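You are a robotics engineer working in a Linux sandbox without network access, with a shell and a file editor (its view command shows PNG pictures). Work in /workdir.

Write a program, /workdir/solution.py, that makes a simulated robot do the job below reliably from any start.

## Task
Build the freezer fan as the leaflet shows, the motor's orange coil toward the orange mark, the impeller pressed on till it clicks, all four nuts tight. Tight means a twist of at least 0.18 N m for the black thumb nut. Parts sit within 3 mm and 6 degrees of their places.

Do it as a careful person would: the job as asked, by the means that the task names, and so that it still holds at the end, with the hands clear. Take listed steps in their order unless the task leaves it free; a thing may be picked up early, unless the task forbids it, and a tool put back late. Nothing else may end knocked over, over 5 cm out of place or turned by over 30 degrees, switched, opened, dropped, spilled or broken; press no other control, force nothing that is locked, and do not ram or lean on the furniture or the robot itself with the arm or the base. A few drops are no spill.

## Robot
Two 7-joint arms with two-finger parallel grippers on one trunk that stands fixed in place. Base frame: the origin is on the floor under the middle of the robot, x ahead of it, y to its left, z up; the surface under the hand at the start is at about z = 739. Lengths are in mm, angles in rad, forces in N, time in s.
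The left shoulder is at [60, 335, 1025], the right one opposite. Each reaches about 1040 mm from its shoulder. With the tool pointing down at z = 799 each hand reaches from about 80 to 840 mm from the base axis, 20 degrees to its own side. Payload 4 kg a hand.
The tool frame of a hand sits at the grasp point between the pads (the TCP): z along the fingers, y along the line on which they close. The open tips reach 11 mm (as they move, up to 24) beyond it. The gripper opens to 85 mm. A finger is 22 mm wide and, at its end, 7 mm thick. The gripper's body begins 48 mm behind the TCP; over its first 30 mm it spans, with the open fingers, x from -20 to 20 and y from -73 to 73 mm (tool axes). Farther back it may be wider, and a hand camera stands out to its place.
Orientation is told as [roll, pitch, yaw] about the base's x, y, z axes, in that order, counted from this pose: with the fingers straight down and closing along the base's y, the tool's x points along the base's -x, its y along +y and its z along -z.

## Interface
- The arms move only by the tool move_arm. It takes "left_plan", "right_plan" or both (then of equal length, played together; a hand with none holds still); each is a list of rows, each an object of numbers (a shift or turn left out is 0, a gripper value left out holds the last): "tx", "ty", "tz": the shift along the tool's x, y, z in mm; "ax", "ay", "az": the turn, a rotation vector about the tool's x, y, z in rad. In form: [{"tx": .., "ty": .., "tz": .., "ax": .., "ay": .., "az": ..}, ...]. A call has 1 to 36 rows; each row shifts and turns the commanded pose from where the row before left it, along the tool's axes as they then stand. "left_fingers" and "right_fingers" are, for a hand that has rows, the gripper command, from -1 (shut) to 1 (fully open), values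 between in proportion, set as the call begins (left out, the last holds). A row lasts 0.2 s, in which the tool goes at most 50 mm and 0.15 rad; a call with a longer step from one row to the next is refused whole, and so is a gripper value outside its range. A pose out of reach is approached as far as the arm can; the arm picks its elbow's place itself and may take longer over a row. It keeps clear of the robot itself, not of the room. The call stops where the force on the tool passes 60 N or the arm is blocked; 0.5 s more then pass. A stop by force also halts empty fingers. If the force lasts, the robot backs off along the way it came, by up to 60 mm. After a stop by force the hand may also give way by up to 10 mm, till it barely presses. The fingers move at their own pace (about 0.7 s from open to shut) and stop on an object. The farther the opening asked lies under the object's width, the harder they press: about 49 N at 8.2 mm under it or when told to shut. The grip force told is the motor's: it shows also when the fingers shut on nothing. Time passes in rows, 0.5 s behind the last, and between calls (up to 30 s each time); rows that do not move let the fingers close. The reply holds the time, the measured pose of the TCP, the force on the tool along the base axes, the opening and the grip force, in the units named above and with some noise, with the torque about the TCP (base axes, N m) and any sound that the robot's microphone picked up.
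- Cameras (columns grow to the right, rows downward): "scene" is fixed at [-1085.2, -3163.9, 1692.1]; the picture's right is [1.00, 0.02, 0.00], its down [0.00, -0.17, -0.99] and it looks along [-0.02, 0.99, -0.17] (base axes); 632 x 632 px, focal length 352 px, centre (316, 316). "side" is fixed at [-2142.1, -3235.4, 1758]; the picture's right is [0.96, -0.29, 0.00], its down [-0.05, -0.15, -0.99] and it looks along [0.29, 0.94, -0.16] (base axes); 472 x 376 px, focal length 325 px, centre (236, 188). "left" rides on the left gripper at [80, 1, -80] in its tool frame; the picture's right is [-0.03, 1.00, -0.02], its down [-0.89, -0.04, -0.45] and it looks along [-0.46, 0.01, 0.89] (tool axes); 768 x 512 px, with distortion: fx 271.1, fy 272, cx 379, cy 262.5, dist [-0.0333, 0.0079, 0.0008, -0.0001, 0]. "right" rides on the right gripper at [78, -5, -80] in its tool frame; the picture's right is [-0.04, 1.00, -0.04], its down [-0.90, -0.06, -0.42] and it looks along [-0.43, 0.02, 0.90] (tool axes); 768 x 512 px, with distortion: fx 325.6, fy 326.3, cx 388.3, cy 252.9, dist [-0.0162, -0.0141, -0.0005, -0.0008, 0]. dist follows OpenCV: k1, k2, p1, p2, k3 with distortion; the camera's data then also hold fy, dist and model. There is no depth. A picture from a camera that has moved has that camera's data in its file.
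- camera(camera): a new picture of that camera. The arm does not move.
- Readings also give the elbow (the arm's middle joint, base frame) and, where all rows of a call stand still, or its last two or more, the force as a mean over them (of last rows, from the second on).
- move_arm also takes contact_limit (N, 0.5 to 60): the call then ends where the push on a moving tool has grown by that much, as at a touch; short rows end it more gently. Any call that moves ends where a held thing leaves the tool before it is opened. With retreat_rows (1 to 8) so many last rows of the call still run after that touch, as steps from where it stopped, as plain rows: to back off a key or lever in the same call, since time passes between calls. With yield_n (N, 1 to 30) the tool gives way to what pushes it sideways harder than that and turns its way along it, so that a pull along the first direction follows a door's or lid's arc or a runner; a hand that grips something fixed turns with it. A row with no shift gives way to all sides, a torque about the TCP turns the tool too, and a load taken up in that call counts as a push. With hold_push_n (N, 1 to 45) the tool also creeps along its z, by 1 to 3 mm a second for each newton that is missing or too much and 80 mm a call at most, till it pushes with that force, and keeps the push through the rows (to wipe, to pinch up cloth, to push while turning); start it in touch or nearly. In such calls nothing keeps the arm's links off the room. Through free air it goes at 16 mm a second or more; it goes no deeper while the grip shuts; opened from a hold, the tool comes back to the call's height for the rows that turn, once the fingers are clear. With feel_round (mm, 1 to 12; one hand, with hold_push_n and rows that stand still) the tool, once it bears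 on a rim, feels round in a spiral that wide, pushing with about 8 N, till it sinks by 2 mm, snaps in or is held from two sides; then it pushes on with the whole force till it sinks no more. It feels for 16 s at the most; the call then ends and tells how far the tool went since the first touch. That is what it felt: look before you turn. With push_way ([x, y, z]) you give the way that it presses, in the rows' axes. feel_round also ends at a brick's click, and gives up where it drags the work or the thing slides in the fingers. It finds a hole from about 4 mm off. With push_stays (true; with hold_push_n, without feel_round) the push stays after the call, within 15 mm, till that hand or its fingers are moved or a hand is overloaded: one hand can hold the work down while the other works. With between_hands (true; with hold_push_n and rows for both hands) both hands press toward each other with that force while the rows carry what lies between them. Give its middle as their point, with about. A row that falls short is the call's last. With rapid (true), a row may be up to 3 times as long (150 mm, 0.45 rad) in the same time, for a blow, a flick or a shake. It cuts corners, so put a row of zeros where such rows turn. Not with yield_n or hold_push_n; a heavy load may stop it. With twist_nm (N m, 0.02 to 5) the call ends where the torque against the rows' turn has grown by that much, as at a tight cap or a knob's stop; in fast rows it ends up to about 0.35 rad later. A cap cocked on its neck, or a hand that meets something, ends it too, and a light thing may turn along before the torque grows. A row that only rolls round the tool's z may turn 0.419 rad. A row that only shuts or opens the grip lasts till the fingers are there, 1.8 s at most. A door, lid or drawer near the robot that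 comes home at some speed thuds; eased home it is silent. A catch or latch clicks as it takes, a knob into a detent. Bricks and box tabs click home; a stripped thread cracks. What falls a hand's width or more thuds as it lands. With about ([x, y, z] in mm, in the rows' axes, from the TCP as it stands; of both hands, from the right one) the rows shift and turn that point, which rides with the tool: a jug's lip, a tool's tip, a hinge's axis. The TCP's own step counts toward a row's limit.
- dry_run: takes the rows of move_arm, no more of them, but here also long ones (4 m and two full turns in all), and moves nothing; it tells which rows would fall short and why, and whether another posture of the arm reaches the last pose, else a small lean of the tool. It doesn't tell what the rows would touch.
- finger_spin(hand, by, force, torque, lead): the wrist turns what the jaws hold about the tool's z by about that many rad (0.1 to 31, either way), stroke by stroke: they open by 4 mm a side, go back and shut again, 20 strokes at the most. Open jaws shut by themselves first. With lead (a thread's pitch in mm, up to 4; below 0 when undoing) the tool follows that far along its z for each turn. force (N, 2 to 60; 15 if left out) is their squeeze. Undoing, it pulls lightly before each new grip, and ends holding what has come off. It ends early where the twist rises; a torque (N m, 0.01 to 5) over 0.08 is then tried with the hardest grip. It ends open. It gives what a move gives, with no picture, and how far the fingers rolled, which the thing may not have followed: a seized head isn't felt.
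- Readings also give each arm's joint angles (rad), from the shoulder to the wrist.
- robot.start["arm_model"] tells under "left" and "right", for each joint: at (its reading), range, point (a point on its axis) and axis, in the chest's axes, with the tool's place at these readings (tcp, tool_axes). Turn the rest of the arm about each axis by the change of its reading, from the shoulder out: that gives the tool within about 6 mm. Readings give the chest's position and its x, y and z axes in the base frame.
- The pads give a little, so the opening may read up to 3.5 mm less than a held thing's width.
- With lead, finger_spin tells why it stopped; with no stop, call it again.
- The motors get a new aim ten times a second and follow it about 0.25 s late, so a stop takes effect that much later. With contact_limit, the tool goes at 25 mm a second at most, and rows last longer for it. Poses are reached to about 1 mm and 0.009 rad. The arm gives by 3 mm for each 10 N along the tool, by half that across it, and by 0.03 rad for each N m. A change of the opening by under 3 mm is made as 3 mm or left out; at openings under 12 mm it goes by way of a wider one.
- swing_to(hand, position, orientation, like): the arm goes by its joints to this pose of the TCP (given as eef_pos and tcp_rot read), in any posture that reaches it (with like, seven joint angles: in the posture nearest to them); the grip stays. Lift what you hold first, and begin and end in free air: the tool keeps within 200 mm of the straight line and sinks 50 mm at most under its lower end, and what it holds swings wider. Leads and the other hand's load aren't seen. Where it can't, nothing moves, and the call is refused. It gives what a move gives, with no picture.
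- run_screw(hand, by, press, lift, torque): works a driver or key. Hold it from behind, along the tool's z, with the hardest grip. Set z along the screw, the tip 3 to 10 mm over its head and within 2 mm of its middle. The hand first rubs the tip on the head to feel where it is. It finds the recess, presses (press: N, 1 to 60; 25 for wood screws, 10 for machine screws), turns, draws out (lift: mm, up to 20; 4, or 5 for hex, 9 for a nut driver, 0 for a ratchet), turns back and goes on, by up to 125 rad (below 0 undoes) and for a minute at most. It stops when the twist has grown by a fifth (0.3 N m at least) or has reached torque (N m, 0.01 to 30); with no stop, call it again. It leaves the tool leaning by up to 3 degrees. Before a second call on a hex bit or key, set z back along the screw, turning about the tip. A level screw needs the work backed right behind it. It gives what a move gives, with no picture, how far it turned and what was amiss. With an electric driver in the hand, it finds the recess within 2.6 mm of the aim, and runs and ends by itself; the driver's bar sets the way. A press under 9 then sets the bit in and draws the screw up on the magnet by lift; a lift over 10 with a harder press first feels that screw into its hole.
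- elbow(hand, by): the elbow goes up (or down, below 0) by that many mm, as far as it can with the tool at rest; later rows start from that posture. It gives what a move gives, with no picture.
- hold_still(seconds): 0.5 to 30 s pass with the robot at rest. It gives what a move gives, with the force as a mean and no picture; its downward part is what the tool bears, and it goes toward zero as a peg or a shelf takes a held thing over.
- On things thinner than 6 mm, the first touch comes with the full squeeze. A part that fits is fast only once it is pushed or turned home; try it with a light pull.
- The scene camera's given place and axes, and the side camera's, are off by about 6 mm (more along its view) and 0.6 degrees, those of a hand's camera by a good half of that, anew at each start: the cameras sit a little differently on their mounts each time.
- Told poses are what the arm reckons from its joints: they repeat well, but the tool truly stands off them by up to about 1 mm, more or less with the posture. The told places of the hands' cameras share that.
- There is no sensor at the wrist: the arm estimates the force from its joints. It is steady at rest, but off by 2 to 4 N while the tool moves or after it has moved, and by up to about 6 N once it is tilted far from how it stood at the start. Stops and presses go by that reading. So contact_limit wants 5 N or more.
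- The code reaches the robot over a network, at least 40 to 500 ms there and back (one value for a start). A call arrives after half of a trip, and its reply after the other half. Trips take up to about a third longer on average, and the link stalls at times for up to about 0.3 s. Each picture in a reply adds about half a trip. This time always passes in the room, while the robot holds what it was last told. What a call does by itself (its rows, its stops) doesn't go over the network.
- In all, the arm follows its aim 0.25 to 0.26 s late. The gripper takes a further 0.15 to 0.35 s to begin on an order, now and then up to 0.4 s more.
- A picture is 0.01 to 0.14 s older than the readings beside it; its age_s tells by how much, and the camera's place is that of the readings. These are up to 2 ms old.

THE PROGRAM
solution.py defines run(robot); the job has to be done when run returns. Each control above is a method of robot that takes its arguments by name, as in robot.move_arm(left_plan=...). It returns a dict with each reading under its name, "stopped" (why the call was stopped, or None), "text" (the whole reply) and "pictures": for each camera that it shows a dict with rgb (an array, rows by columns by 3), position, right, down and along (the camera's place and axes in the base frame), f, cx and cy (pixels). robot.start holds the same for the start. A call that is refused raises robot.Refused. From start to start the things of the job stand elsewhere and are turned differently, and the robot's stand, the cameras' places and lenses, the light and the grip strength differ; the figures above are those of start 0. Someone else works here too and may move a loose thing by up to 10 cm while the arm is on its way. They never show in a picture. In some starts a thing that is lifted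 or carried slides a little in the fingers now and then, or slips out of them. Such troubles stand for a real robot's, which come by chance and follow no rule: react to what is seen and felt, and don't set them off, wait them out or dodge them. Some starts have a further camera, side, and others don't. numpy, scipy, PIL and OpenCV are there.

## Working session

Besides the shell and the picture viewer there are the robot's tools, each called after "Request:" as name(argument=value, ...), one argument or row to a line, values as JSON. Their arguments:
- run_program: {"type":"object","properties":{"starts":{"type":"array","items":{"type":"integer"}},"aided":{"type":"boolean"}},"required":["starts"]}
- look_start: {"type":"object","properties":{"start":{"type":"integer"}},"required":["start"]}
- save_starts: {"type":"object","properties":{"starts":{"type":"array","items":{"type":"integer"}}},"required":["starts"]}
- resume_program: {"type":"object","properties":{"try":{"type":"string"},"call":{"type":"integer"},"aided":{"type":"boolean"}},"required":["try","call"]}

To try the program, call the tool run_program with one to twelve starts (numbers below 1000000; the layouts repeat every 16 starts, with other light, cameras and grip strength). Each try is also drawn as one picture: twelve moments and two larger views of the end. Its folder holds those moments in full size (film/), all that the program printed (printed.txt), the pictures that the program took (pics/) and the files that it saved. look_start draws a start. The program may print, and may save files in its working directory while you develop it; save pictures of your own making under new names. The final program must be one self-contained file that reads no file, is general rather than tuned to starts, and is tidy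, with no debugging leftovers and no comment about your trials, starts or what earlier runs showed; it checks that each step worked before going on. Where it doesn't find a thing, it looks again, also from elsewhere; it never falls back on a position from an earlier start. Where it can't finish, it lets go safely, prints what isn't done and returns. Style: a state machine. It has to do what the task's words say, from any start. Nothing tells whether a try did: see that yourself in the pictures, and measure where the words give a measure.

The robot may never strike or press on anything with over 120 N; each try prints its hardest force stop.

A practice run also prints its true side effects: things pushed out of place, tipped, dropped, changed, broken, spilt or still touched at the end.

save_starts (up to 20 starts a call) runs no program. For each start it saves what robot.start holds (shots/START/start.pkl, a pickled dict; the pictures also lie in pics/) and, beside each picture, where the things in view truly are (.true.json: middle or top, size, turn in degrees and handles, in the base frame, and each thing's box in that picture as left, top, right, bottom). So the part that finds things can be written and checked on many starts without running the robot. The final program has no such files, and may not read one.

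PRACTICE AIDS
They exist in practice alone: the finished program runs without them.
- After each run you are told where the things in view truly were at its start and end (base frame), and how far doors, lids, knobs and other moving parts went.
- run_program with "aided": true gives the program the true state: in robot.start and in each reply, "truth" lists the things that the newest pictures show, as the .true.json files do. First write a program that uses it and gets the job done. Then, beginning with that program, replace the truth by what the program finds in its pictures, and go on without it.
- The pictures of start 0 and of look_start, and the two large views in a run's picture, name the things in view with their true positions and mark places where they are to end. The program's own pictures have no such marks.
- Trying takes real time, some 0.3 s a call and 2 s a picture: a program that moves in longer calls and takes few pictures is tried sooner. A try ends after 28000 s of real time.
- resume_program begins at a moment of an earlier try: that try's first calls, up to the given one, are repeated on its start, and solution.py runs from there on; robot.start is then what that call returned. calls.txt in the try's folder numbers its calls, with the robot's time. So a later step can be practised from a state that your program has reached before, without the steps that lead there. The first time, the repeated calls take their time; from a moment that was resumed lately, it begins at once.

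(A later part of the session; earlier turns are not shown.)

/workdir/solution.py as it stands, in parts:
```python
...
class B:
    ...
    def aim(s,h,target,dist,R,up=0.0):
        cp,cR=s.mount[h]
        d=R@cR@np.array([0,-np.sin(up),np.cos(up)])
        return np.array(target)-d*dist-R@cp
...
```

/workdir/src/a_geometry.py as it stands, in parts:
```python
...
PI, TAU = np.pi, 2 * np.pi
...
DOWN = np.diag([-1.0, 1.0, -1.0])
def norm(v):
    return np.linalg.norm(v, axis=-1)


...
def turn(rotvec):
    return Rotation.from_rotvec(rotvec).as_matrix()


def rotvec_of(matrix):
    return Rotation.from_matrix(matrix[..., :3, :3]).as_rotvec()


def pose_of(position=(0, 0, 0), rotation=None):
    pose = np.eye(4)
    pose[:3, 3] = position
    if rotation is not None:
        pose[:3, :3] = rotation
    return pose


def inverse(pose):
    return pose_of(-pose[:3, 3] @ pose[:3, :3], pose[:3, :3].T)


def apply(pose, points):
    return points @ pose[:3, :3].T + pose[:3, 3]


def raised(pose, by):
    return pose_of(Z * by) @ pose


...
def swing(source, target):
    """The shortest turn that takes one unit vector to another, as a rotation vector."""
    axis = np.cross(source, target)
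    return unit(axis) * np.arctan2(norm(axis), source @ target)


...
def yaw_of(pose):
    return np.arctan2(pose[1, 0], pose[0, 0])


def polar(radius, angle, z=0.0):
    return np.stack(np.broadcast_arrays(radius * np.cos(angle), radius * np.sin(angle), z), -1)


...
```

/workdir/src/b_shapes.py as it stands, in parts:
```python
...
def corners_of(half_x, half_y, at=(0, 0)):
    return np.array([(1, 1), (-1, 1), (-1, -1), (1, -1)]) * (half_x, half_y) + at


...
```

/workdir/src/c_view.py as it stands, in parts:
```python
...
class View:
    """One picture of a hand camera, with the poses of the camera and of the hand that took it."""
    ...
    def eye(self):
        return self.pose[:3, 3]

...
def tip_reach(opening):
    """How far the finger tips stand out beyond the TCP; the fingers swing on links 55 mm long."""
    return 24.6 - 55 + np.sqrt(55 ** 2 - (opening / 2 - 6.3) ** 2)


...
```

View /tmp/m.jpg

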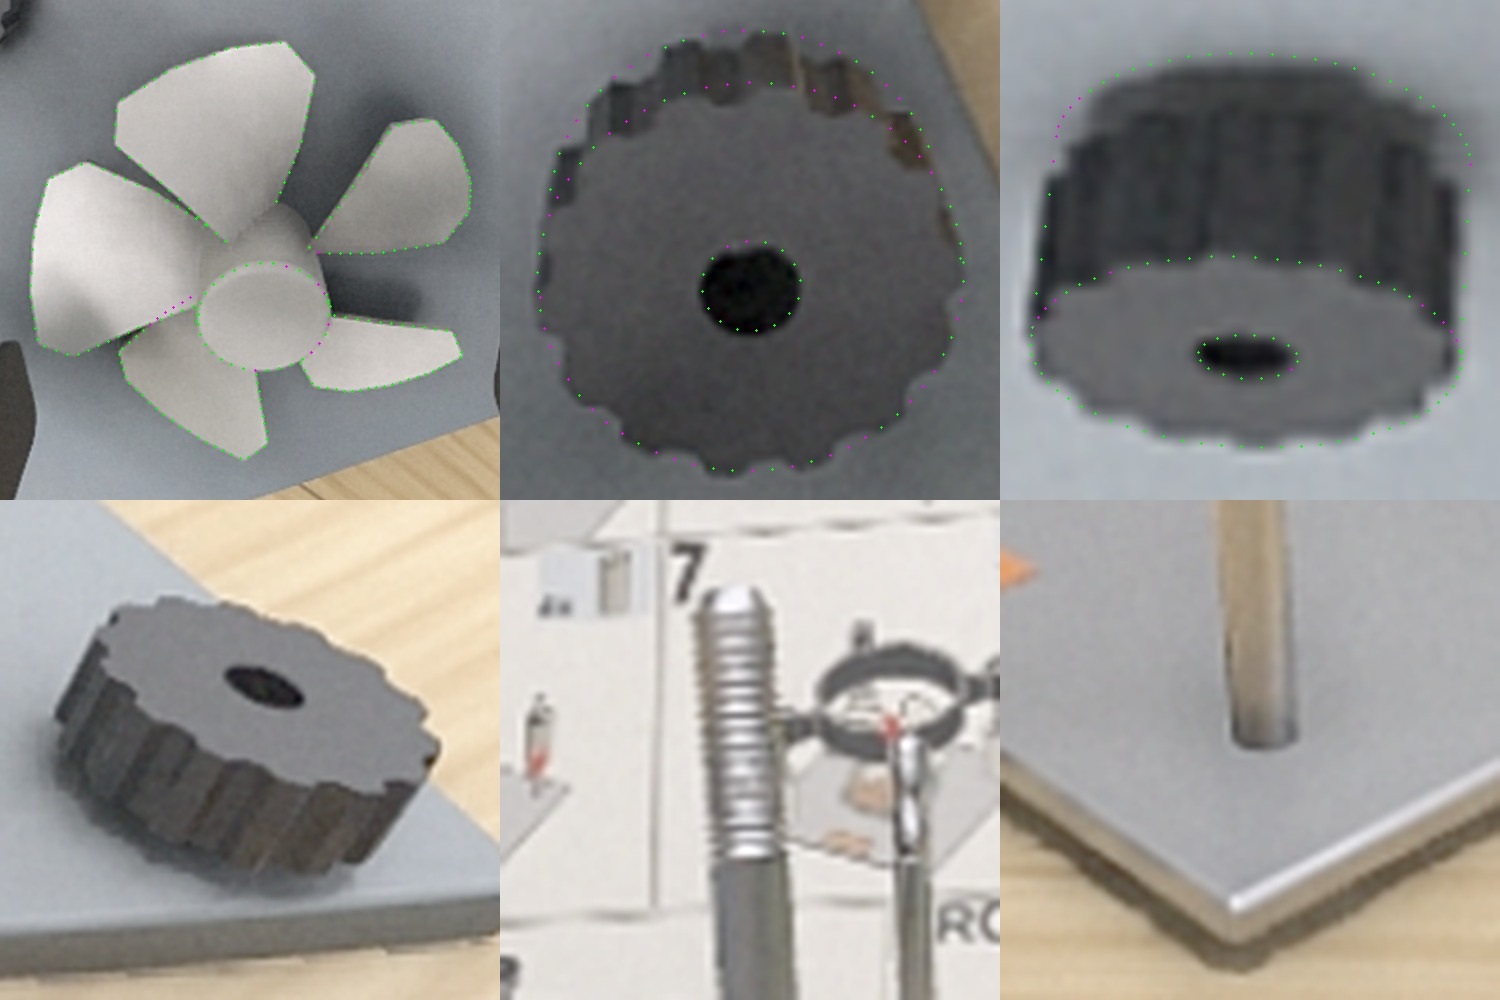

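```bash
cd /workdir; cat > src/f_arm.py <<'E'
# -------------------------------------------------------------------------------------------- arms

UPPER_ARM, FOREARM, WRIST_TO_TCP = 420.8, 314.4, 309.5
LONGEST_STRETCH = 726.0
WIDE_OPEN = 85.0


class Setback(Exception):
    """A step did not work; the job looks again and tries anew."""


class Link:
    """The robot's controls, with the newest readings kept."""

    def __init__(self, robot):
        self.robot = robot
        self.readings = dict(robot.start)

    def call(self, control, **arguments):
        try:
            reply = getattr(self.robot, control)(**arguments)
        except self.robot.Refused as refusal:
            raise Setback(f"{control} was refused: {refusal}") from refusal
        self.readings.update(reply)
        return reply


def camera_pose(picture):
    axes = np.array([picture["right"], picture["down"], picture["along"]]).T
    return pose_of(picture["position"], Rotation.from_matrix(axes).as_matrix())


def fell_short(reply):
    return bool(reply["stopped"]) or "out of reach" in reply["text"]


class Arm:
    """One arm, worked with its elbow up. Rows are relative, so the commanded pose is tracked in `aim`."""

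    def __init__(self, link, name):
        self.link, self.name = link, name
        self.shoulder = (np.array(link.readings["arm_model"][name]["point"][1]) + link.readings["chest position"])
        self.side = np.sign(self.shoulder[1])
        self.aim = self.pose
        self.mount_error = np.eye(4)
        self.mount = inverse(self.pose) @ camera_pose(link.readings["pictures"][name])

    def read(self, what):
        return np.array(self.link.readings[f"{self.name}_{what}"], float)

    @property
    def pose(self):
        return pose_of(self.read("eef_pos"), Rotation.from_euler("xyz", self.read("tcp_rot")).as_matrix() @ DOWN)

    @property
    def opening(self):
        return float(self.read("width"))

    def bearing(self, point):
        return np.arctan2(point[1] - self.shoulder[1], point[0] - self.shoulder[0])

    def stance(self, position, roll, lean=(0, 0, 0)):
        """A tool pose from its lean and its roll; at roll 0, the wrist's stop, the camera is on the shoulder's side."""
        leaning = turn(lean)
        wrist = position + leaning[:, 2] * WRIST_TO_TCP
        return pose_of(position, leaning @ turn(Z * (self.bearing(wrist) + roll)) @ DOWN)

    def roll_and_lean(self, pose):
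        lean = swing(-Z, pose[:3, 2])
        upright = turn(lean).T @ pose[:3, :3] @ DOWN
        return (yaw_of(upright) - self.bearing(apply(pose, -WRIST_TO_TCP * Z))) % TAU, lean

    def reaches(self, poses):
        """Whether each pose keeps all joints off their stops and the wrist over the work."""
        tcp, fingers, camera_side = poses[..., :3, 3], poses[..., :3, 2], poses[..., :3, 0]
        wrist = tcp - WRIST_TO_TCP * fingers
        out = wrist - self.shoulder
        stretch = norm(out)
        fold = np.arccos(np.clip((FOREARM ** 2 + stretch ** 2 - UPPER_ARM ** 2) / (2 * FOREARM * stretch), -1, 1))
        slope = np.arcsin(out[..., 2] / stretch) - fold
        forearm = polar(np.cos(slope), np.arctan2(out[..., 1], out[..., 0]), np.sin(slope))
        bend = np.arccos((forearm * fingers).sum(-1))
        from_stop = np.arccos(np.clip(-(forearm * camera_side).sum(-1) / np.maximum(np.sin(bend), 1e-6), -1, 1))
        outward = self.side * wrist[..., 1] - np.maximum(self.side * tcp[..., 1], abs(self.shoulder[1]))
        return ((stretch > 300) & (stretch < LONGEST_STRETCH) & (bend > 0.25) & (bend < 1.9) & (from_stop > 0.35)
                & (fingers[..., 2] < forearm[..., 2]) & ((outward < 40) | (wrist[..., 0] > 560)))

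    def route(self, start, goal, step):
        """Poses on the straight way, rolling the way round that does not pass the wrist's stop."""
        (roll, lean), (last_roll, last_lean) = self.roll_and_lean(start), self.roll_and_lean(goal)
        count = max(1, int(np.ceil(norm(goal[:3, 3] - start[:3, 3]) / step)))
        while True:
            poses = [self.stance(start[:3, 3] + share * (goal[:3, 3] - start[:3, 3]), roll + share * (last_roll - roll),
                                 lean + share * (last_lean - lean)) for share in np.linspace(0, 1, count + 1)]
            if all(norm(rotvec_of(inverse(a) @ b)) < min(0.14, 0.03 * step) for a, b in itertools.pairwise(poses)):
                return poses[1:]
            count += 1 + count // 8

    def play(self, poses, opening=None, **options):
        """Runs through the poses, one row each, and gives the last reply; it ends at the first stop."""
        if opening is not None:
            options[f"{self.name}_fingers"] = float(np.clip(2 * opening / WIDE_OPEN - 1, -1, 1))
        for first in range(0, len(poses), 36):
            rows = []
            for pose in poses[first:first + 36]:
                change = inverse(self.aim) @ pose
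                numbers = np.round([*change[:3, 3], *rotvec_of(change)], 6).tolist()
                rows.append(dict(zip(("tx", "ty", "tz", "ax", "ay", "az"), numbers)))
                self.aim = pose
            reply = self.link.call("move_arm", **{f"{self.name}_plan": rows}, **options)
            if fell_short(reply) or "hold_push_n" in options:
                self.aim = self.pose
                break
        return reply

    def move(self, *goals, step=40.0, opening=None):
        """Goes through free air, coming to rest at each goal."""
        poses = [self.aim]
        for goal in goals:
            poses += self.route(poses[-1], goal, step) + [goal]
        reply = self.play(poses[1:], opening)
        if fell_short(reply):
            raise Setback(f"the {self.name} arm stopped on its way: {reply['stopped'] or 'out of reach'}")
        off = inverse(self.aim) @ self.pose
        self.aim = self.aim @ pose_of(0.5 * off[:3, 3], turn(0.5 * rotvec_of(off)))

    def fingers(self, opening):
        self.play([self.aim] * 5, opening)

    def control(self, name, **arguments):
        reply = self.link.call(name, hand=self.name, **arguments)
        self.aim = self.pose
        return reply

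    def look(self):
        picture = self.link.call("camera", camera=self.name)["pictures"][self.name]
        return View(picture, camera_pose(picture) @ self.mount_error, self.pose, self.opening)


E
cat > dev/log.py <<'E'

import time as _t, pickle
np.set_printoptions(precision=2,suppress=True,linewidth=200)
_call=Link.call
Link.n=0
def _logged(self,control,**a):
    t=_t.time(); r=_call(self,control,**a); Link.n+=1
    h=a.get('hand') or ('left' if 'left_plan' in a else 'right' if 'right_plan' in a else getattr(Link,'h','left')); Link.h=h
    if control not in('camera','dry_run'):
        ex=[l for l in r['text'].split('\n') if not l.startswith(('time_s','left_','right_','chest')) and 'allow a turn' not in l]
        print(f"#{Link.n} {r['time_s']} {h[0]} {control[:6]}",{k.replace(h+'_',''):(len(v) if k.endswith('plan') else np.round(v,2).tolist()) for k,v in a.items() if k!='hand'},r[h+'_eef_pos'],r[h+'_tcp_rot'],'F',r[h+'_ft_force'],'Mz',r[h+'_moment'][2],'w',r[h+'_width'],r[h+'_grasp_force'],' | '.join(ex).replace("the force on the tool changed by as much as was asked; the commanded pose now lies on the row's line, as far along as the tool got",'TOUCH'),f'({_t.time()-t:.1f}s)')
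    return r
Link.call=_logged
E
cat src/a_geometry.py src/b_shapes.py src/c_view.py src/f_arm.py dev/log.py > dev/head.py; cp dev/head.py solution.py; cat > dev/exp1.py <<'E'
def TP(x,y,z,yaw): return pose_of((x,y,z),turn(Z*np.radians(yaw))@DOWN)
def atz(p,z): q=p.copy(); q[2,3]=z; return q
def go(a,p,z=900,**k): a.move(atz(a.aim,max(z,a.aim[2,3])),atz(p,z),p,**k)
def settle(a,p):
    for i in range(3):
        if norm(a.pose[:2,3]-p[:2,3])<.5: break
        a.move(p)
def pick(a,x,y,yaw,width,tip,squeeze=9):
    p=TP(x,y,748+tip+tip_reach(width),yaw); go(a,raised(p,25),opening=width+11); a.move(p,step=10); settle(a,p); a.fingers(max(0,width-squeeze)); print('pick off',a.pose[:3,3]-p[:3,3])
    a.move(raised(p,60),step=20); a.look(); return tip+tip_reach(width)
def down(a,p,lim=6,step=2): return a.play(a.route(a.aim,p,step),contact_limit=lim)
def run(robot):
    L=Link(robot); l,r=Arm(L,'left'),Arm(L,'right')
    l.control('swing_to',position=[300,335,1060],orientation=[0,0,PI/2],like=[0,0,0,1.8,0,1.3,1.57])
    r.control('swing_to',position=[400,-335,1060],orientation=[0,0,-PI/2],like=[0,0,0,1.8,0,1.3,1.57])
    pl=lambda:go(l,l.stance(np.array([320,335,1000]),l.roll_and_lean(l.aim)[0]),1000); pr=lambda:go(r,r.stance(np.array([320,-400,1000]),r.roll_and_lean(r.aim)[0]),1000)
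    go(r,TP(624.6,-153.8,790,-139.5),opening=66); r.move(TP(624.6,-153.8,766.6,-139.5),step=8); r.fingers(48)
    r.move(TP(570,-135,766.6,-110),TP(480,-115,766.6,-105),step=8); r.fingers(66); P=r.pose; cx,cy=P[:2,3]; yw=np.degrees(yaw_of(P[:3,:3]@DOWN)); pr()
    print('PLATE',cx,cy,yw); top=745.7
    studs=apply(pose_of((cx,cy,0),turn(Z*np.radians(yw))),np.c_[corners_of(60,60),np.zeros(4)])
    print('CUSHION'); h=pick(l,501.2,59.3,-99.6,48,5,4); p=TP(cx,cy,top+h,yw); go(l,raised(p,10)); settle(l,raised(p,10)); l.look(); down(l,raised(p,-3)); print('seat',l.pose[2,3]-p[2,3]); l.fingers(58); l.move(raised(p,50)); l.look()
    print('MOTOR'); h=pick(l,508.9,156,-67.2-90,48,14); p=TP(cx,cy,top+4+h,yw-90); go(l,raised(p,16)); settle(l,raised(p,16)); l.look(); down(l,raised(p,-5)); print('seat',l.pose[2,3]-p[2,3]); l.fingers(58); l.move(raised(p,70)); l.look(); pl()
    print('RING'); h=pick(r,689.5,-402.3,-50,29,2,4); p=TP(cx,cy,top+41+h,yw); go(r,raised(p,35)); settle(r,raised(p,35)); r.look(); down(r,raised(p,-5)); print('seat',r.pose[2,3]-p[2,3]); r.play([r.aim]*6,hold_push_n=12); print('seat',r.pose[2,3]-p[2,3]); r.fingers(40); r.move(raised(p,50)); r.look()
    print('IMP'); h=pick(r,494.3,-359,-105,27,19.5); p=TP(cx,cy,top+51+h,yw); go(r,raised(p,26),910); settle(r,raised(p,26)); r.look(); down(r,raised(p,-5)); print('seat',r.pose[2,3]-p[2,3])
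    for f in(10,20,30,40): r.play([r.aim]*5,hold_push_n=f); print('seat',r.pose[2,3]-p[2,3])
    r.play([r.aim]*5,hold_push_n=2); r.fingers(40); r.move(raised(p,40)); r.look(); pr()
    for (x,y,ya),s in zip(((564,235,180),(580,130.7,-90),(746,209,180),(581,163,180)),studs):
        print('SPACER'); h=pick(l,x,y,ya,19,36,5); p=TP(*s[:2],top+h,ya); go(l,raised(p,110),935); settle(l,raised(p,110)); l.look(); down(l,raised(p,90));  down(l,raised(p,-3),step=5); print('seat',l.pose[2,3]-p[2,3]); l.fingers(30); l.move(raised(p,85)); l.look()
    print('SHROUD'); u=polar(56,np.radians(-175.6-90)); h=pick(l,700.9+u[0],55.3+u[1],-175.6,4,21); u=polar(56,np.radians(yw-180)); p=TP(cx+u[0],cy+u[1],top+48.2+h,yw-90)
    go(l,raised(p,63),925); settle(l,raised(p,63)); l.look(); down(l,raised(p,-3)); print('seat',l.pose[2,3]-p[2,3]); l.look(); l.fingers(16); l.move(raised(p,85)); l.look(); pl()
    print('GUARD'); h=pick(r,675.7,-545.8,-168.9+90,22,6); p=TP(cx,cy,top+83.9+h,yw); go(r,raised(p,26)); settle(r,raised(p,26)); r.look(); down(r,raised(p,-3)); print('seat',r.pose[2,3]-p[2,3]); r.fingers(32); r.move(raised(p,60)); r.look()
    print('NUT'); h=pick(r,484.5,-443.6,-105,26,4.5); p=TP(*studs[0][:2],850.4+h,-105); go(r,raised(p,6)); settle(r,raised(p,6)); r.look(); down(r,raised(p,-18),step=1); print('seat',r.pose[2,3]-p[2,3]); r.look()
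    for i in range(2): r.control('finger_spin',by=12,lead=1.5,torque=.25); print('seat',r.pose[2,3]-p[2,3]); r.look()
E
cat dev/exp1.py >> solution.py
```

```text
(no output)
```

Request:
run_program(
  starts=[0],
)

```text
start 0: the program crashed; ended at 45 s after 15 calls; force stops 0; side effects: fan cushion is still touched; picture: runs/007_start0/film.png
truly, at the start (base frame, mm): fan base plate middle [625.0, -153.0, 795.0], turned -139.0 degrees; motor cushion middle [501.0, 60.0, 755.0], turned -100.0 degrees; fan motor middle [501.0, 153.0, 780.0], turned -67.0 degrees; drip ring middle [690.0, -402.0, 753.0], turned 125.0 degrees; fan shroud middle [701.0, 56.0, 766.0], turned -176.0 degrees; fan guard middle [676.0, -545.0, 756.0], turned -169.0 degrees; fan spacer middle [564.0, 235.0, 772.0], turned -42.0 degrees; fan spacer middle [580.0, 131.0, 772.0], turned -92.0 degrees; fan spacer middle [746.0, 209.0, 772.0], turned 178.0 degrees; fan spacer middle [581.0, 163.0, 772.0], turned 97.0 degrees; fan impeller middle [495.0, -359.0, 762.0], turned -63.0 degrees; black thumb nut middle [485.0, -444.0, 755.0], turned -25.0 degrees; black thumb nut middle [502.0, 250.0, 755.0], turned -61.0 degrees; black thumb nut middle [652.0, -361.0, 755.0], turned 131.0 degrees; black thumb nut middle [366.0, -476.0, 755.0], turned -97.0 degrees; fan motor board middle [627.0, 121.0, 744.0], turned -100.0 degrees
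truly, at the end (base frame, mm): fan base plate middle [480.0, -114.0, 795.0], turned -105.0 degrees; motor cushion middle [502.0, 60.0, 798.0], turned -99.0 degrees; fan motor middle [501.0, 153.0, 780.0], turned -67.0 degrees; drip ring middle [690.0, -402.0, 753.0], turned 125.0 degrees; fan shroud middle [701.0, 56.0, 766.0], turned -176.0 degrees; fan guard middle [676.0, -545.0, 756.0], turned -169.0 degrees; fan spacer middle [564.0, 235.0, 772.0], turned -42.0 degrees; fan spacer middle [580.0, 131.0, 772.0], turned -92.0 degrees; fan spacer middle [746.0, 209.0, 772.0], turned 178.0 degrees; fan spacer middle [581.0, 163.0, 772.0], turned 97.0 degrees; fan impeller middle [495.0, -359.0, 762.0], turned -63.0 degrees; black thumb nut middle [485.0, -444.0, 755.0], turned -25.0 degrees; black thumb nut middle [503.0, 250.0, 755.0], turned -61.0 degrees; black thumb nut middle [652.0, -361.0, 755.0], turned 131.0 degrees; black thumb nut middle [366.0, -476.0, 755.0], turned -97.0 degrees; fan motor board middle [627.0, 121.0, 744.0], turned -100.0 degrees
truly, parts that move: cleaning cupboard first door turns from 0 (shut) to 95 (open) degrees: 0 at the start, 0 to 0 on the way, 0 at the end
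] F [-0.2, -0.6, -0.3] Mz 0.0 w 55.1 38.9  (2.3s)
#6 21.1 r move_a {'plan': 22} [480.4, -114.6, 766.0] [0.0, 0.0, -1.832] F [1.2, -1.2, 1.0] Mz 0.07 w 55.1 38.8  (5.7s)
#7 23.3 r move_a {'plan': 5, 'fingers': 0.55} [479.9, -115.7, 766.3] [0.0, 0.0, -1.832] F [0.3, 0.2, -0.9] Mz -0.03 w 65.9 0.0  (1.8s)
#8 27.9 r move_a {'plan': 19} [319.5, -399.1, 1000.5] [0.0, -0.005, -2.558] F [1.0, 0.3, -0.4] Mz -0.07 w 65.9 0.0  (2.3s)
PLATE 479.9 -115.7 -104.96586806796682
CUSHION
#9 35.8 l move_a {'plan': 32, 'fingers': 0.39} [500.5, 58.7, 799.6] [-0.004, 0.002, -1.742] F [-1.7, 0.2, 1.5] Mz 0.07 w 59.2 0.1  (4.1s)
#10 37.4 l move_a {'plan': 4} [500.9, 58.7, 775.2] [-0.004, 0.002, -1.742] F [-0.7, 0.6, 1.0] Mz 0.16 w 59.2 0.1  (1.0s)
#11 38.7 l move_a {'plan': 2} [500.8, 58.7, 774.4] [0.007, -0.005, -1.742] F [-1.7, 1.2, 0.6] Mz 0.12 w 59.2 0.0  (0.7s)
#12 40.0 l move_a {'plan': 2} [500.8, 58.9, 774.4] [0.0, 0.0, -1.737] F [-1.6, 0.2, -0.4] Mz 0.15 w 59.2 0.0  (0.7s)
#13 41.2 l move_a {'plan': 2} [500.8, 58.9, 774.5] [0.0, 0.0, -1.737] F [-1.6, 0.2, -0.4] Mz 0.15 w 59.2 0.1  (0.7s)
#14 43.5 l move_a {'plan': 5, 'fingers': 0.04} [501.0, 59.0, 777.1] [0.002, -0.002, -1.737] F [-2.8, 0.5, 4.9] Mz 0.03 w 45.9 8.0  (3.2s)
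pick off [-0.2  -0.3   2.43]
#15 44.9 l move_a {'plan': 5} [500.6, 59.5, 824.3] [0.0, -0.002, -1.737] F [-1.0, 1.6, -2.4] Mz -0.03 w 42.5 2.5 stopped in row 4 (left hand): the held thing left the tool; the commanded pose is now the measured one (2.1s)
Traceback (most recent call last):
  File "solution.py", line 470, in run
    print('CUSHION'); h=pick(l,501.2,59.3,-99.6,48,5,4); p=TP(cx,cy,top+h,yw); go(l,raised(p,10)); settle(l,raised(p,10)); l.look(); down(l,raised(p,-3)); print('seat',l.pose[2,3]-p[2,3]); l.fingers(58); l.move(raised(p,50)); l.look()
                        ~~~~^^^^^^^^^^^^^^^^^^^^^^^^^^^
  File "solution.py", line 459, in pick
    a.move(raised(p,60),step=20); a.look(); return tip+tip_reach(width)
    ~~~~~~^^^^^^^^^^^^^^^^^^^^^^
  File "solution.py", line 420, in move
    raise Setback(f"the {self.name} arm stopped on its way: {reply['stopped'] or 'out of reach'}")
<run_path>.Setback: the left arm stopped on its way: stopped in row 4 (left hand): the held thing left the tool; the commanded pose is now the measured one
```

```bash
cd /workdir; d=$(ls -d runs/* | tail -1); grep -E -v '^#.*w [0-9.]+ [0-9.]+  \(' $d/printed.txt | cut -c1-420
```

```text
PLATE 479.9 -115.7 -104.96586806796682
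CUSHION
pick off [-0.2  -0.3   2.43]
#15 44.9 l move_a {'plan': 5} [500.6, 59.5, 824.3] [0.0, -0.002, -1.737] F [-1.0, 1.6, -2.4] Mz -0.03 w 42.5 2.5 stopped in row 4 (left hand): the held thing left the tool; the commanded pose is now the measured one (2.1s)
Traceback (most recent call last):
  File "solution.py", line 470, in run
    print('CUSHION'); h=pick(l,501.2,59.3,-99.6,48,5,4); p=TP(cx,cy,top+h,yw); go(l,raised(p,10)); settle(l,raised(p,10)); l.look(); down(l,raised(p,-3)); print('seat',l.pose[2,3]-p[2,3]); l.fingers(58); l.move(raised(p,50)); l.look()
                        ~~~~^^^^^^^^^^^^^^^^^^^^^^^^^^^
  File "solution.py", line 459, in pick
    a.move(raised(p,60),step=20); a.look(); return tip+tip_reach(width)
    ~~~~~~^^^^^^^^^^^^^^^^^^^^^^
  File "solution.py", line 420, in move
    raise Setback(f"the {self.name} arm stopped on its way: {reply['stopped'] or 'out of reach'}")
<run_path>.Setback: the left arm stopped on its way: stopped in row 4 (left hand): the held thing left the tool; the commanded pose is now the measured one
```

```bash
cd /workdir && ls -la . src dev runs && cat src/a_geometry.py src/b_shapes.py
```

```text
.:
total 60
drwxr-xr-x  8 agent agent  4096 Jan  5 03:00 .
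drwxr-xr-x 22 root  root   4096 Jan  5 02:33 ..
drwxr-xr-x  2 agent agent  4096 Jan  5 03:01 dev
drwxr-xr-x  2 agent agent  4096 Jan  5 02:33 pics
drwxr-xr-x  7 agent agent  4096 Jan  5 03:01 runs
drwxr-xr-x 31 agent agent  4096 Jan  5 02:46 shots
-rw-r--r--  1 agent agent 23218 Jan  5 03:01 solution.py
drwxr-xr-x  2 agent agent  4096 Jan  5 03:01 src
drwxr-xr-x  3 agent agent  4096 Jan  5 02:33 start0
-rw-r--r--  1 agent agent   710 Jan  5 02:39 truth.py

dev:
total 53400
drwxr-xr-x 2 agent agent     4096 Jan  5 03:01 .
drwxr-xr-x 8 agent agent     4096 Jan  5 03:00 ..
-rw-r--r-- 1 agent agent     2204 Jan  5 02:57 ba0.py
-rw-r--r-- 1 agent agent     2348 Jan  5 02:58 ba1.py
-rw-r--r-- 1 agent agent     2810 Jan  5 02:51 base0.py
-rw-r--r-- 1 agent agent      680 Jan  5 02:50 cam0.py
-rw-r--r-- 1 agent agent     2910 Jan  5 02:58 dense0.py
-rw-r--r-- 1 agent agent     6180 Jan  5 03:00 dims.py
-rw-r--r-- 1 agent agent     3957 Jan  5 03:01 exp1.py
-rw-r--r-- 1 agent agent     1676 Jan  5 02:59 geo0.py
-rw-r--r-- 1 agent agent 54604236 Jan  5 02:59 geoviews.pkl
-rw-r--r-- 1 agent agent    19261 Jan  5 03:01 head.py
-rw-r--r-- 1 agent agent     1010 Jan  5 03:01 log.py
-rw-r--r-- 1 agent agent     1050 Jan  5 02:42 mont.py

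runs:
total 28
drwxr-xr-x 7 agent agent 4096 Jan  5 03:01 .
drwxr-xr-x 8 agent agent 4096 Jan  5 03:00 ..
drwxr-xr-x 4 agent agent 4096 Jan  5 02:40 002_start0
drwxr-xr-x 4 agent agent 4096 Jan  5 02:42 003_start0
drwxr-xr-x 4 agent agent 4096 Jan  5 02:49 005_start0
drwxr-xr-x 4 agent agent 4096 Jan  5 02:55 006_start0
drwxr-xr-x 4 agent agent 4096 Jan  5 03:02 007_start0

src:
total 36
drwxr-xr-x 2 agent agent 4096 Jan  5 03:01 .
drwxr-xr-x 8 agent agent 4096 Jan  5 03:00 ..
-rw-r--r-- 1 agent agent 2536 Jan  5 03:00 a_geometry.py
-rw-r--r-- 1 agent agent 4386 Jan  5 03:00 b_shapes.py
-rw-r--r-- 1 agent agent 5053 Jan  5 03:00 c_view.py
-rw-r--r-- 1 agent agent 6276 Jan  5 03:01 f_arm.py
"""Builds the freezer fan in the leaflet's order.

The hand cameras are calibrated on the bench's grain, the parts are found by fitting their edges in
several pictures, and a state machine (class Job) then fetches, fits and checks one part after another.
Lengths are in mm, angles in rad; a pose is a 4 x 4 matrix in the base frame.
"""
import itertools
from dataclasses import dataclass, field
from functools import cached_property

import cv2
import numpy as np
from scipy import ndimage, sparse
from scipy.optimize import least_squares
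from scipy.sparse.csgraph import dijkstra
from scipy.spatial.transform import Rotation

# ---------------------------------------------------------------------------------------- geometry

PI, TAU = np.pi, 2 * np.pi
X, Y, Z = np.eye(3)
DOWN = np.diag([-1.0, 1.0, -1.0])


def norm(v):
    return np.linalg.norm(v, axis=-1)


def unit(v):
    return v / np.maximum(norm(v), 1e-9)[..., None]


def wrap(angle):
    return (angle + PI) % TAU - PI


def turn(rotvec):
    return Rotation.from_rotvec(rotvec).as_matrix()


def rotvec_of(matrix):
    return Rotation.from_matrix(matrix[..., :3, :3]).as_rotvec()


def pose_of(position=(0, 0, 0), rotation=None):
    pose = np.eye(4)
    pose[:3, 3] = position
    if rotation is not None:
        pose[:3, :3] = rotation
    return pose


def inverse(pose):
    return pose_of(-pose[:3, 3] @ pose[:3, :3], pose[:3, :3].T)


def apply(pose, points):
    return points @ pose[:3, :3].T + pose[:3, 3]


def raised(pose, by):
    return pose_of(Z * by) @ pose


def spun(angle):
    return pose_of(rotation=turn(Z * angle))


def swing(source, target):
    """The shortest turn that takes one unit vector to another, as a rotation vector."""
    axis = np.cross(source, target)
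    return unit(axis) * np.arctan2(norm(axis), source @ target)


def tilt_of(pose):
    return np.arccos(np.clip(pose[2, 2], -1, 1))


def yaw_of(pose):
    return np.arctan2(pose[1, 0], pose[0, 0])


def polar(radius, angle, z=0.0):
    return np.stack(np.broadcast_arrays(radius * np.cos(angle), radius * np.sin(angle), z), -1)


def blur(image, sigma):
    return cv2.GaussianBlur(np.asarray(image, np.float32), (0, 0), sigma)


def disc(radius):
    size = 2 * int(round(radius)) + 1
    return cv2.getStructuringElement(cv2.MORPH_ELLIPSE, (size, size))


def sample(image, pixels):
    """Bilinear values at an array of pixels with two leading axes; zero outside the image."""
    return cv2.remap(image, np.ascontiguousarray(pixels, np.float32), None, cv2.INTER_LINEAR)


# ------------------------------------------------------------------------------------------ shapes


@dataclass
class Solid:
    """A box, or a cylinder about its own z; `hole` is the half size of an opening right through along z."""
    pose: np.ndarray
    half: np.ndarray
    round: bool = False
    hole: np.ndarray = None

    def _across(self, points, half):
        if self.round:
            return norm(points[..., :2]) - half[0]
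        beyond = np.abs(points[..., :2]) - half[:2]
        return norm(np.maximum(beyond, 0)) + np.minimum(beyond.max(-1), 0)

    def distance(self, points):
        local = apply(inverse(self.pose), points)
        across = self._across(local, self.half)
        if self.hole is not None:
            across = np.maximum(across, -self._across(local, self.hole))
        along = np.abs(local[..., 2]) - self.half[2]
        return np.hypot(np.maximum(across, 0), np.maximum(along, 0)) + np.minimum(np.maximum(across, along), 0)

    def _span(self, eye, rays, half):
        low, high = (-half - eye) / rays, (half - eye) / rays
        enter, leave = np.minimum(low, high).max(1), np.maximum(low, high).min(1)
        if self.round:
            flat = (rays[:, :2] ** 2).sum(1)
            middle = -(rays[:, :2] @ eye[:2]) / flat
            reach = np.sqrt(np.maximum(middle ** 2 - (eye[:2] @ eye[:2] - half[0] ** 2) / flat, 0))
            enter, leave = np.maximum(enter, middle - reach), np.minimum(leave, middle + reach)
        return np.maximum(np.minimum(leave, 1) - np.maximum(enter, 0), 0)

    def crossed(self, eye, points):
        """How much material lies on the way from the eye to each point."""
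        rays = (points - eye) @ self.pose[:3, :3] + 1e-7
        eye = apply(inverse(self.pose), eye)
        share = self._span(eye, rays, self.half)
        if self.hole is not None:
            share = share - self._span(eye, rays, self.hole)
        return share * norm(rays)

    def cloud(self, step):
        """Points on the surface, about `step` apart."""
        def spread(half):
            return np.linspace(-half, half, int(np.ceil(2 * half / step)) + 1)
        if self.round:
            inner = 0.0 if self.hole is None else self.hole[0]
            radii = (inner + self.half[0]) / 2 + spread((self.half[0] - inner) / 2)
            points = np.vstack([polar(r, np.linspace(0, TAU, int(TAU * r / step) + 3)[1:], z)
                                for r in radii for z in spread(self.half[2])])
        else:
            points = np.array(list(itertools.product(*map(spread, self.half))))
        points = apply(self.pose, points)
        return points[np.abs(self.distance(points)) < 0.01]


def block(half_x, half_y, low, high, at=(0, 0), yaw=0.0, hole=None):
    half = np.array([half_x, half_y, (high - low) / 2])
    pose = pose_of((at[0], at[1], (low + high) / 2), turn(Z * yaw))
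    return Solid(pose, half, False, np.array([*hole, half[2]]) if hole else None)


def tube(radius, low, high, at=(0, 0), bore=0.0):
    solid = block(radius, radius, low, high, at, hole=(bore, bore) if bore else None)
    solid.round = True
    return solid


def line(corners, closed=False, step=2.5, radius=0.0):
    """Edge samples (point, direction, radius) along a polyline; with a radius, both outlines of a rod."""
    corners = np.array(corners, float)
    rows = []
    for a, b in list(zip(corners, np.roll(corners, -1, 0)))[:None if closed else -1]:
        count = max(1, round(float(norm(b - a)) / step))
        for share, side in itertools.product((np.arange(count) + 0.5) / count, sorted({radius, -radius})):
            rows.append([*(a + share * (b - a)), *unit(b - a), side])
    return np.array(rows)


def circle(size, z, at=(0, 0), count=32, radius=0.0):
    angles = np.arange(count) * TAU / count
    rows = np.hstack([polar(size, angles, z) + (at[0], at[1], 0), polar(1.0, angles + PI / 2)])
    return np.vstack([np.c_[rows, np.full(count, side)] for side in sorted({radius, -radius})])


def rod(radius, low, high, at=(0, 0), step=2.5):
    return line([(at[0], at[1], low), (at[0], at[1], high)], step=step, radius=radius)


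def corners_of(half_x, half_y, at=(0, 0)):
    return np.array([(1, 1), (-1, 1), (-1, -1), (1, -1)]) * (half_x, half_y) + at


def frame(half_x, half_y, z, at=(0, 0), step=2.5):
    return line([(*corner, z) for corner in corners_of(half_x, half_y, at)], True, step)
```

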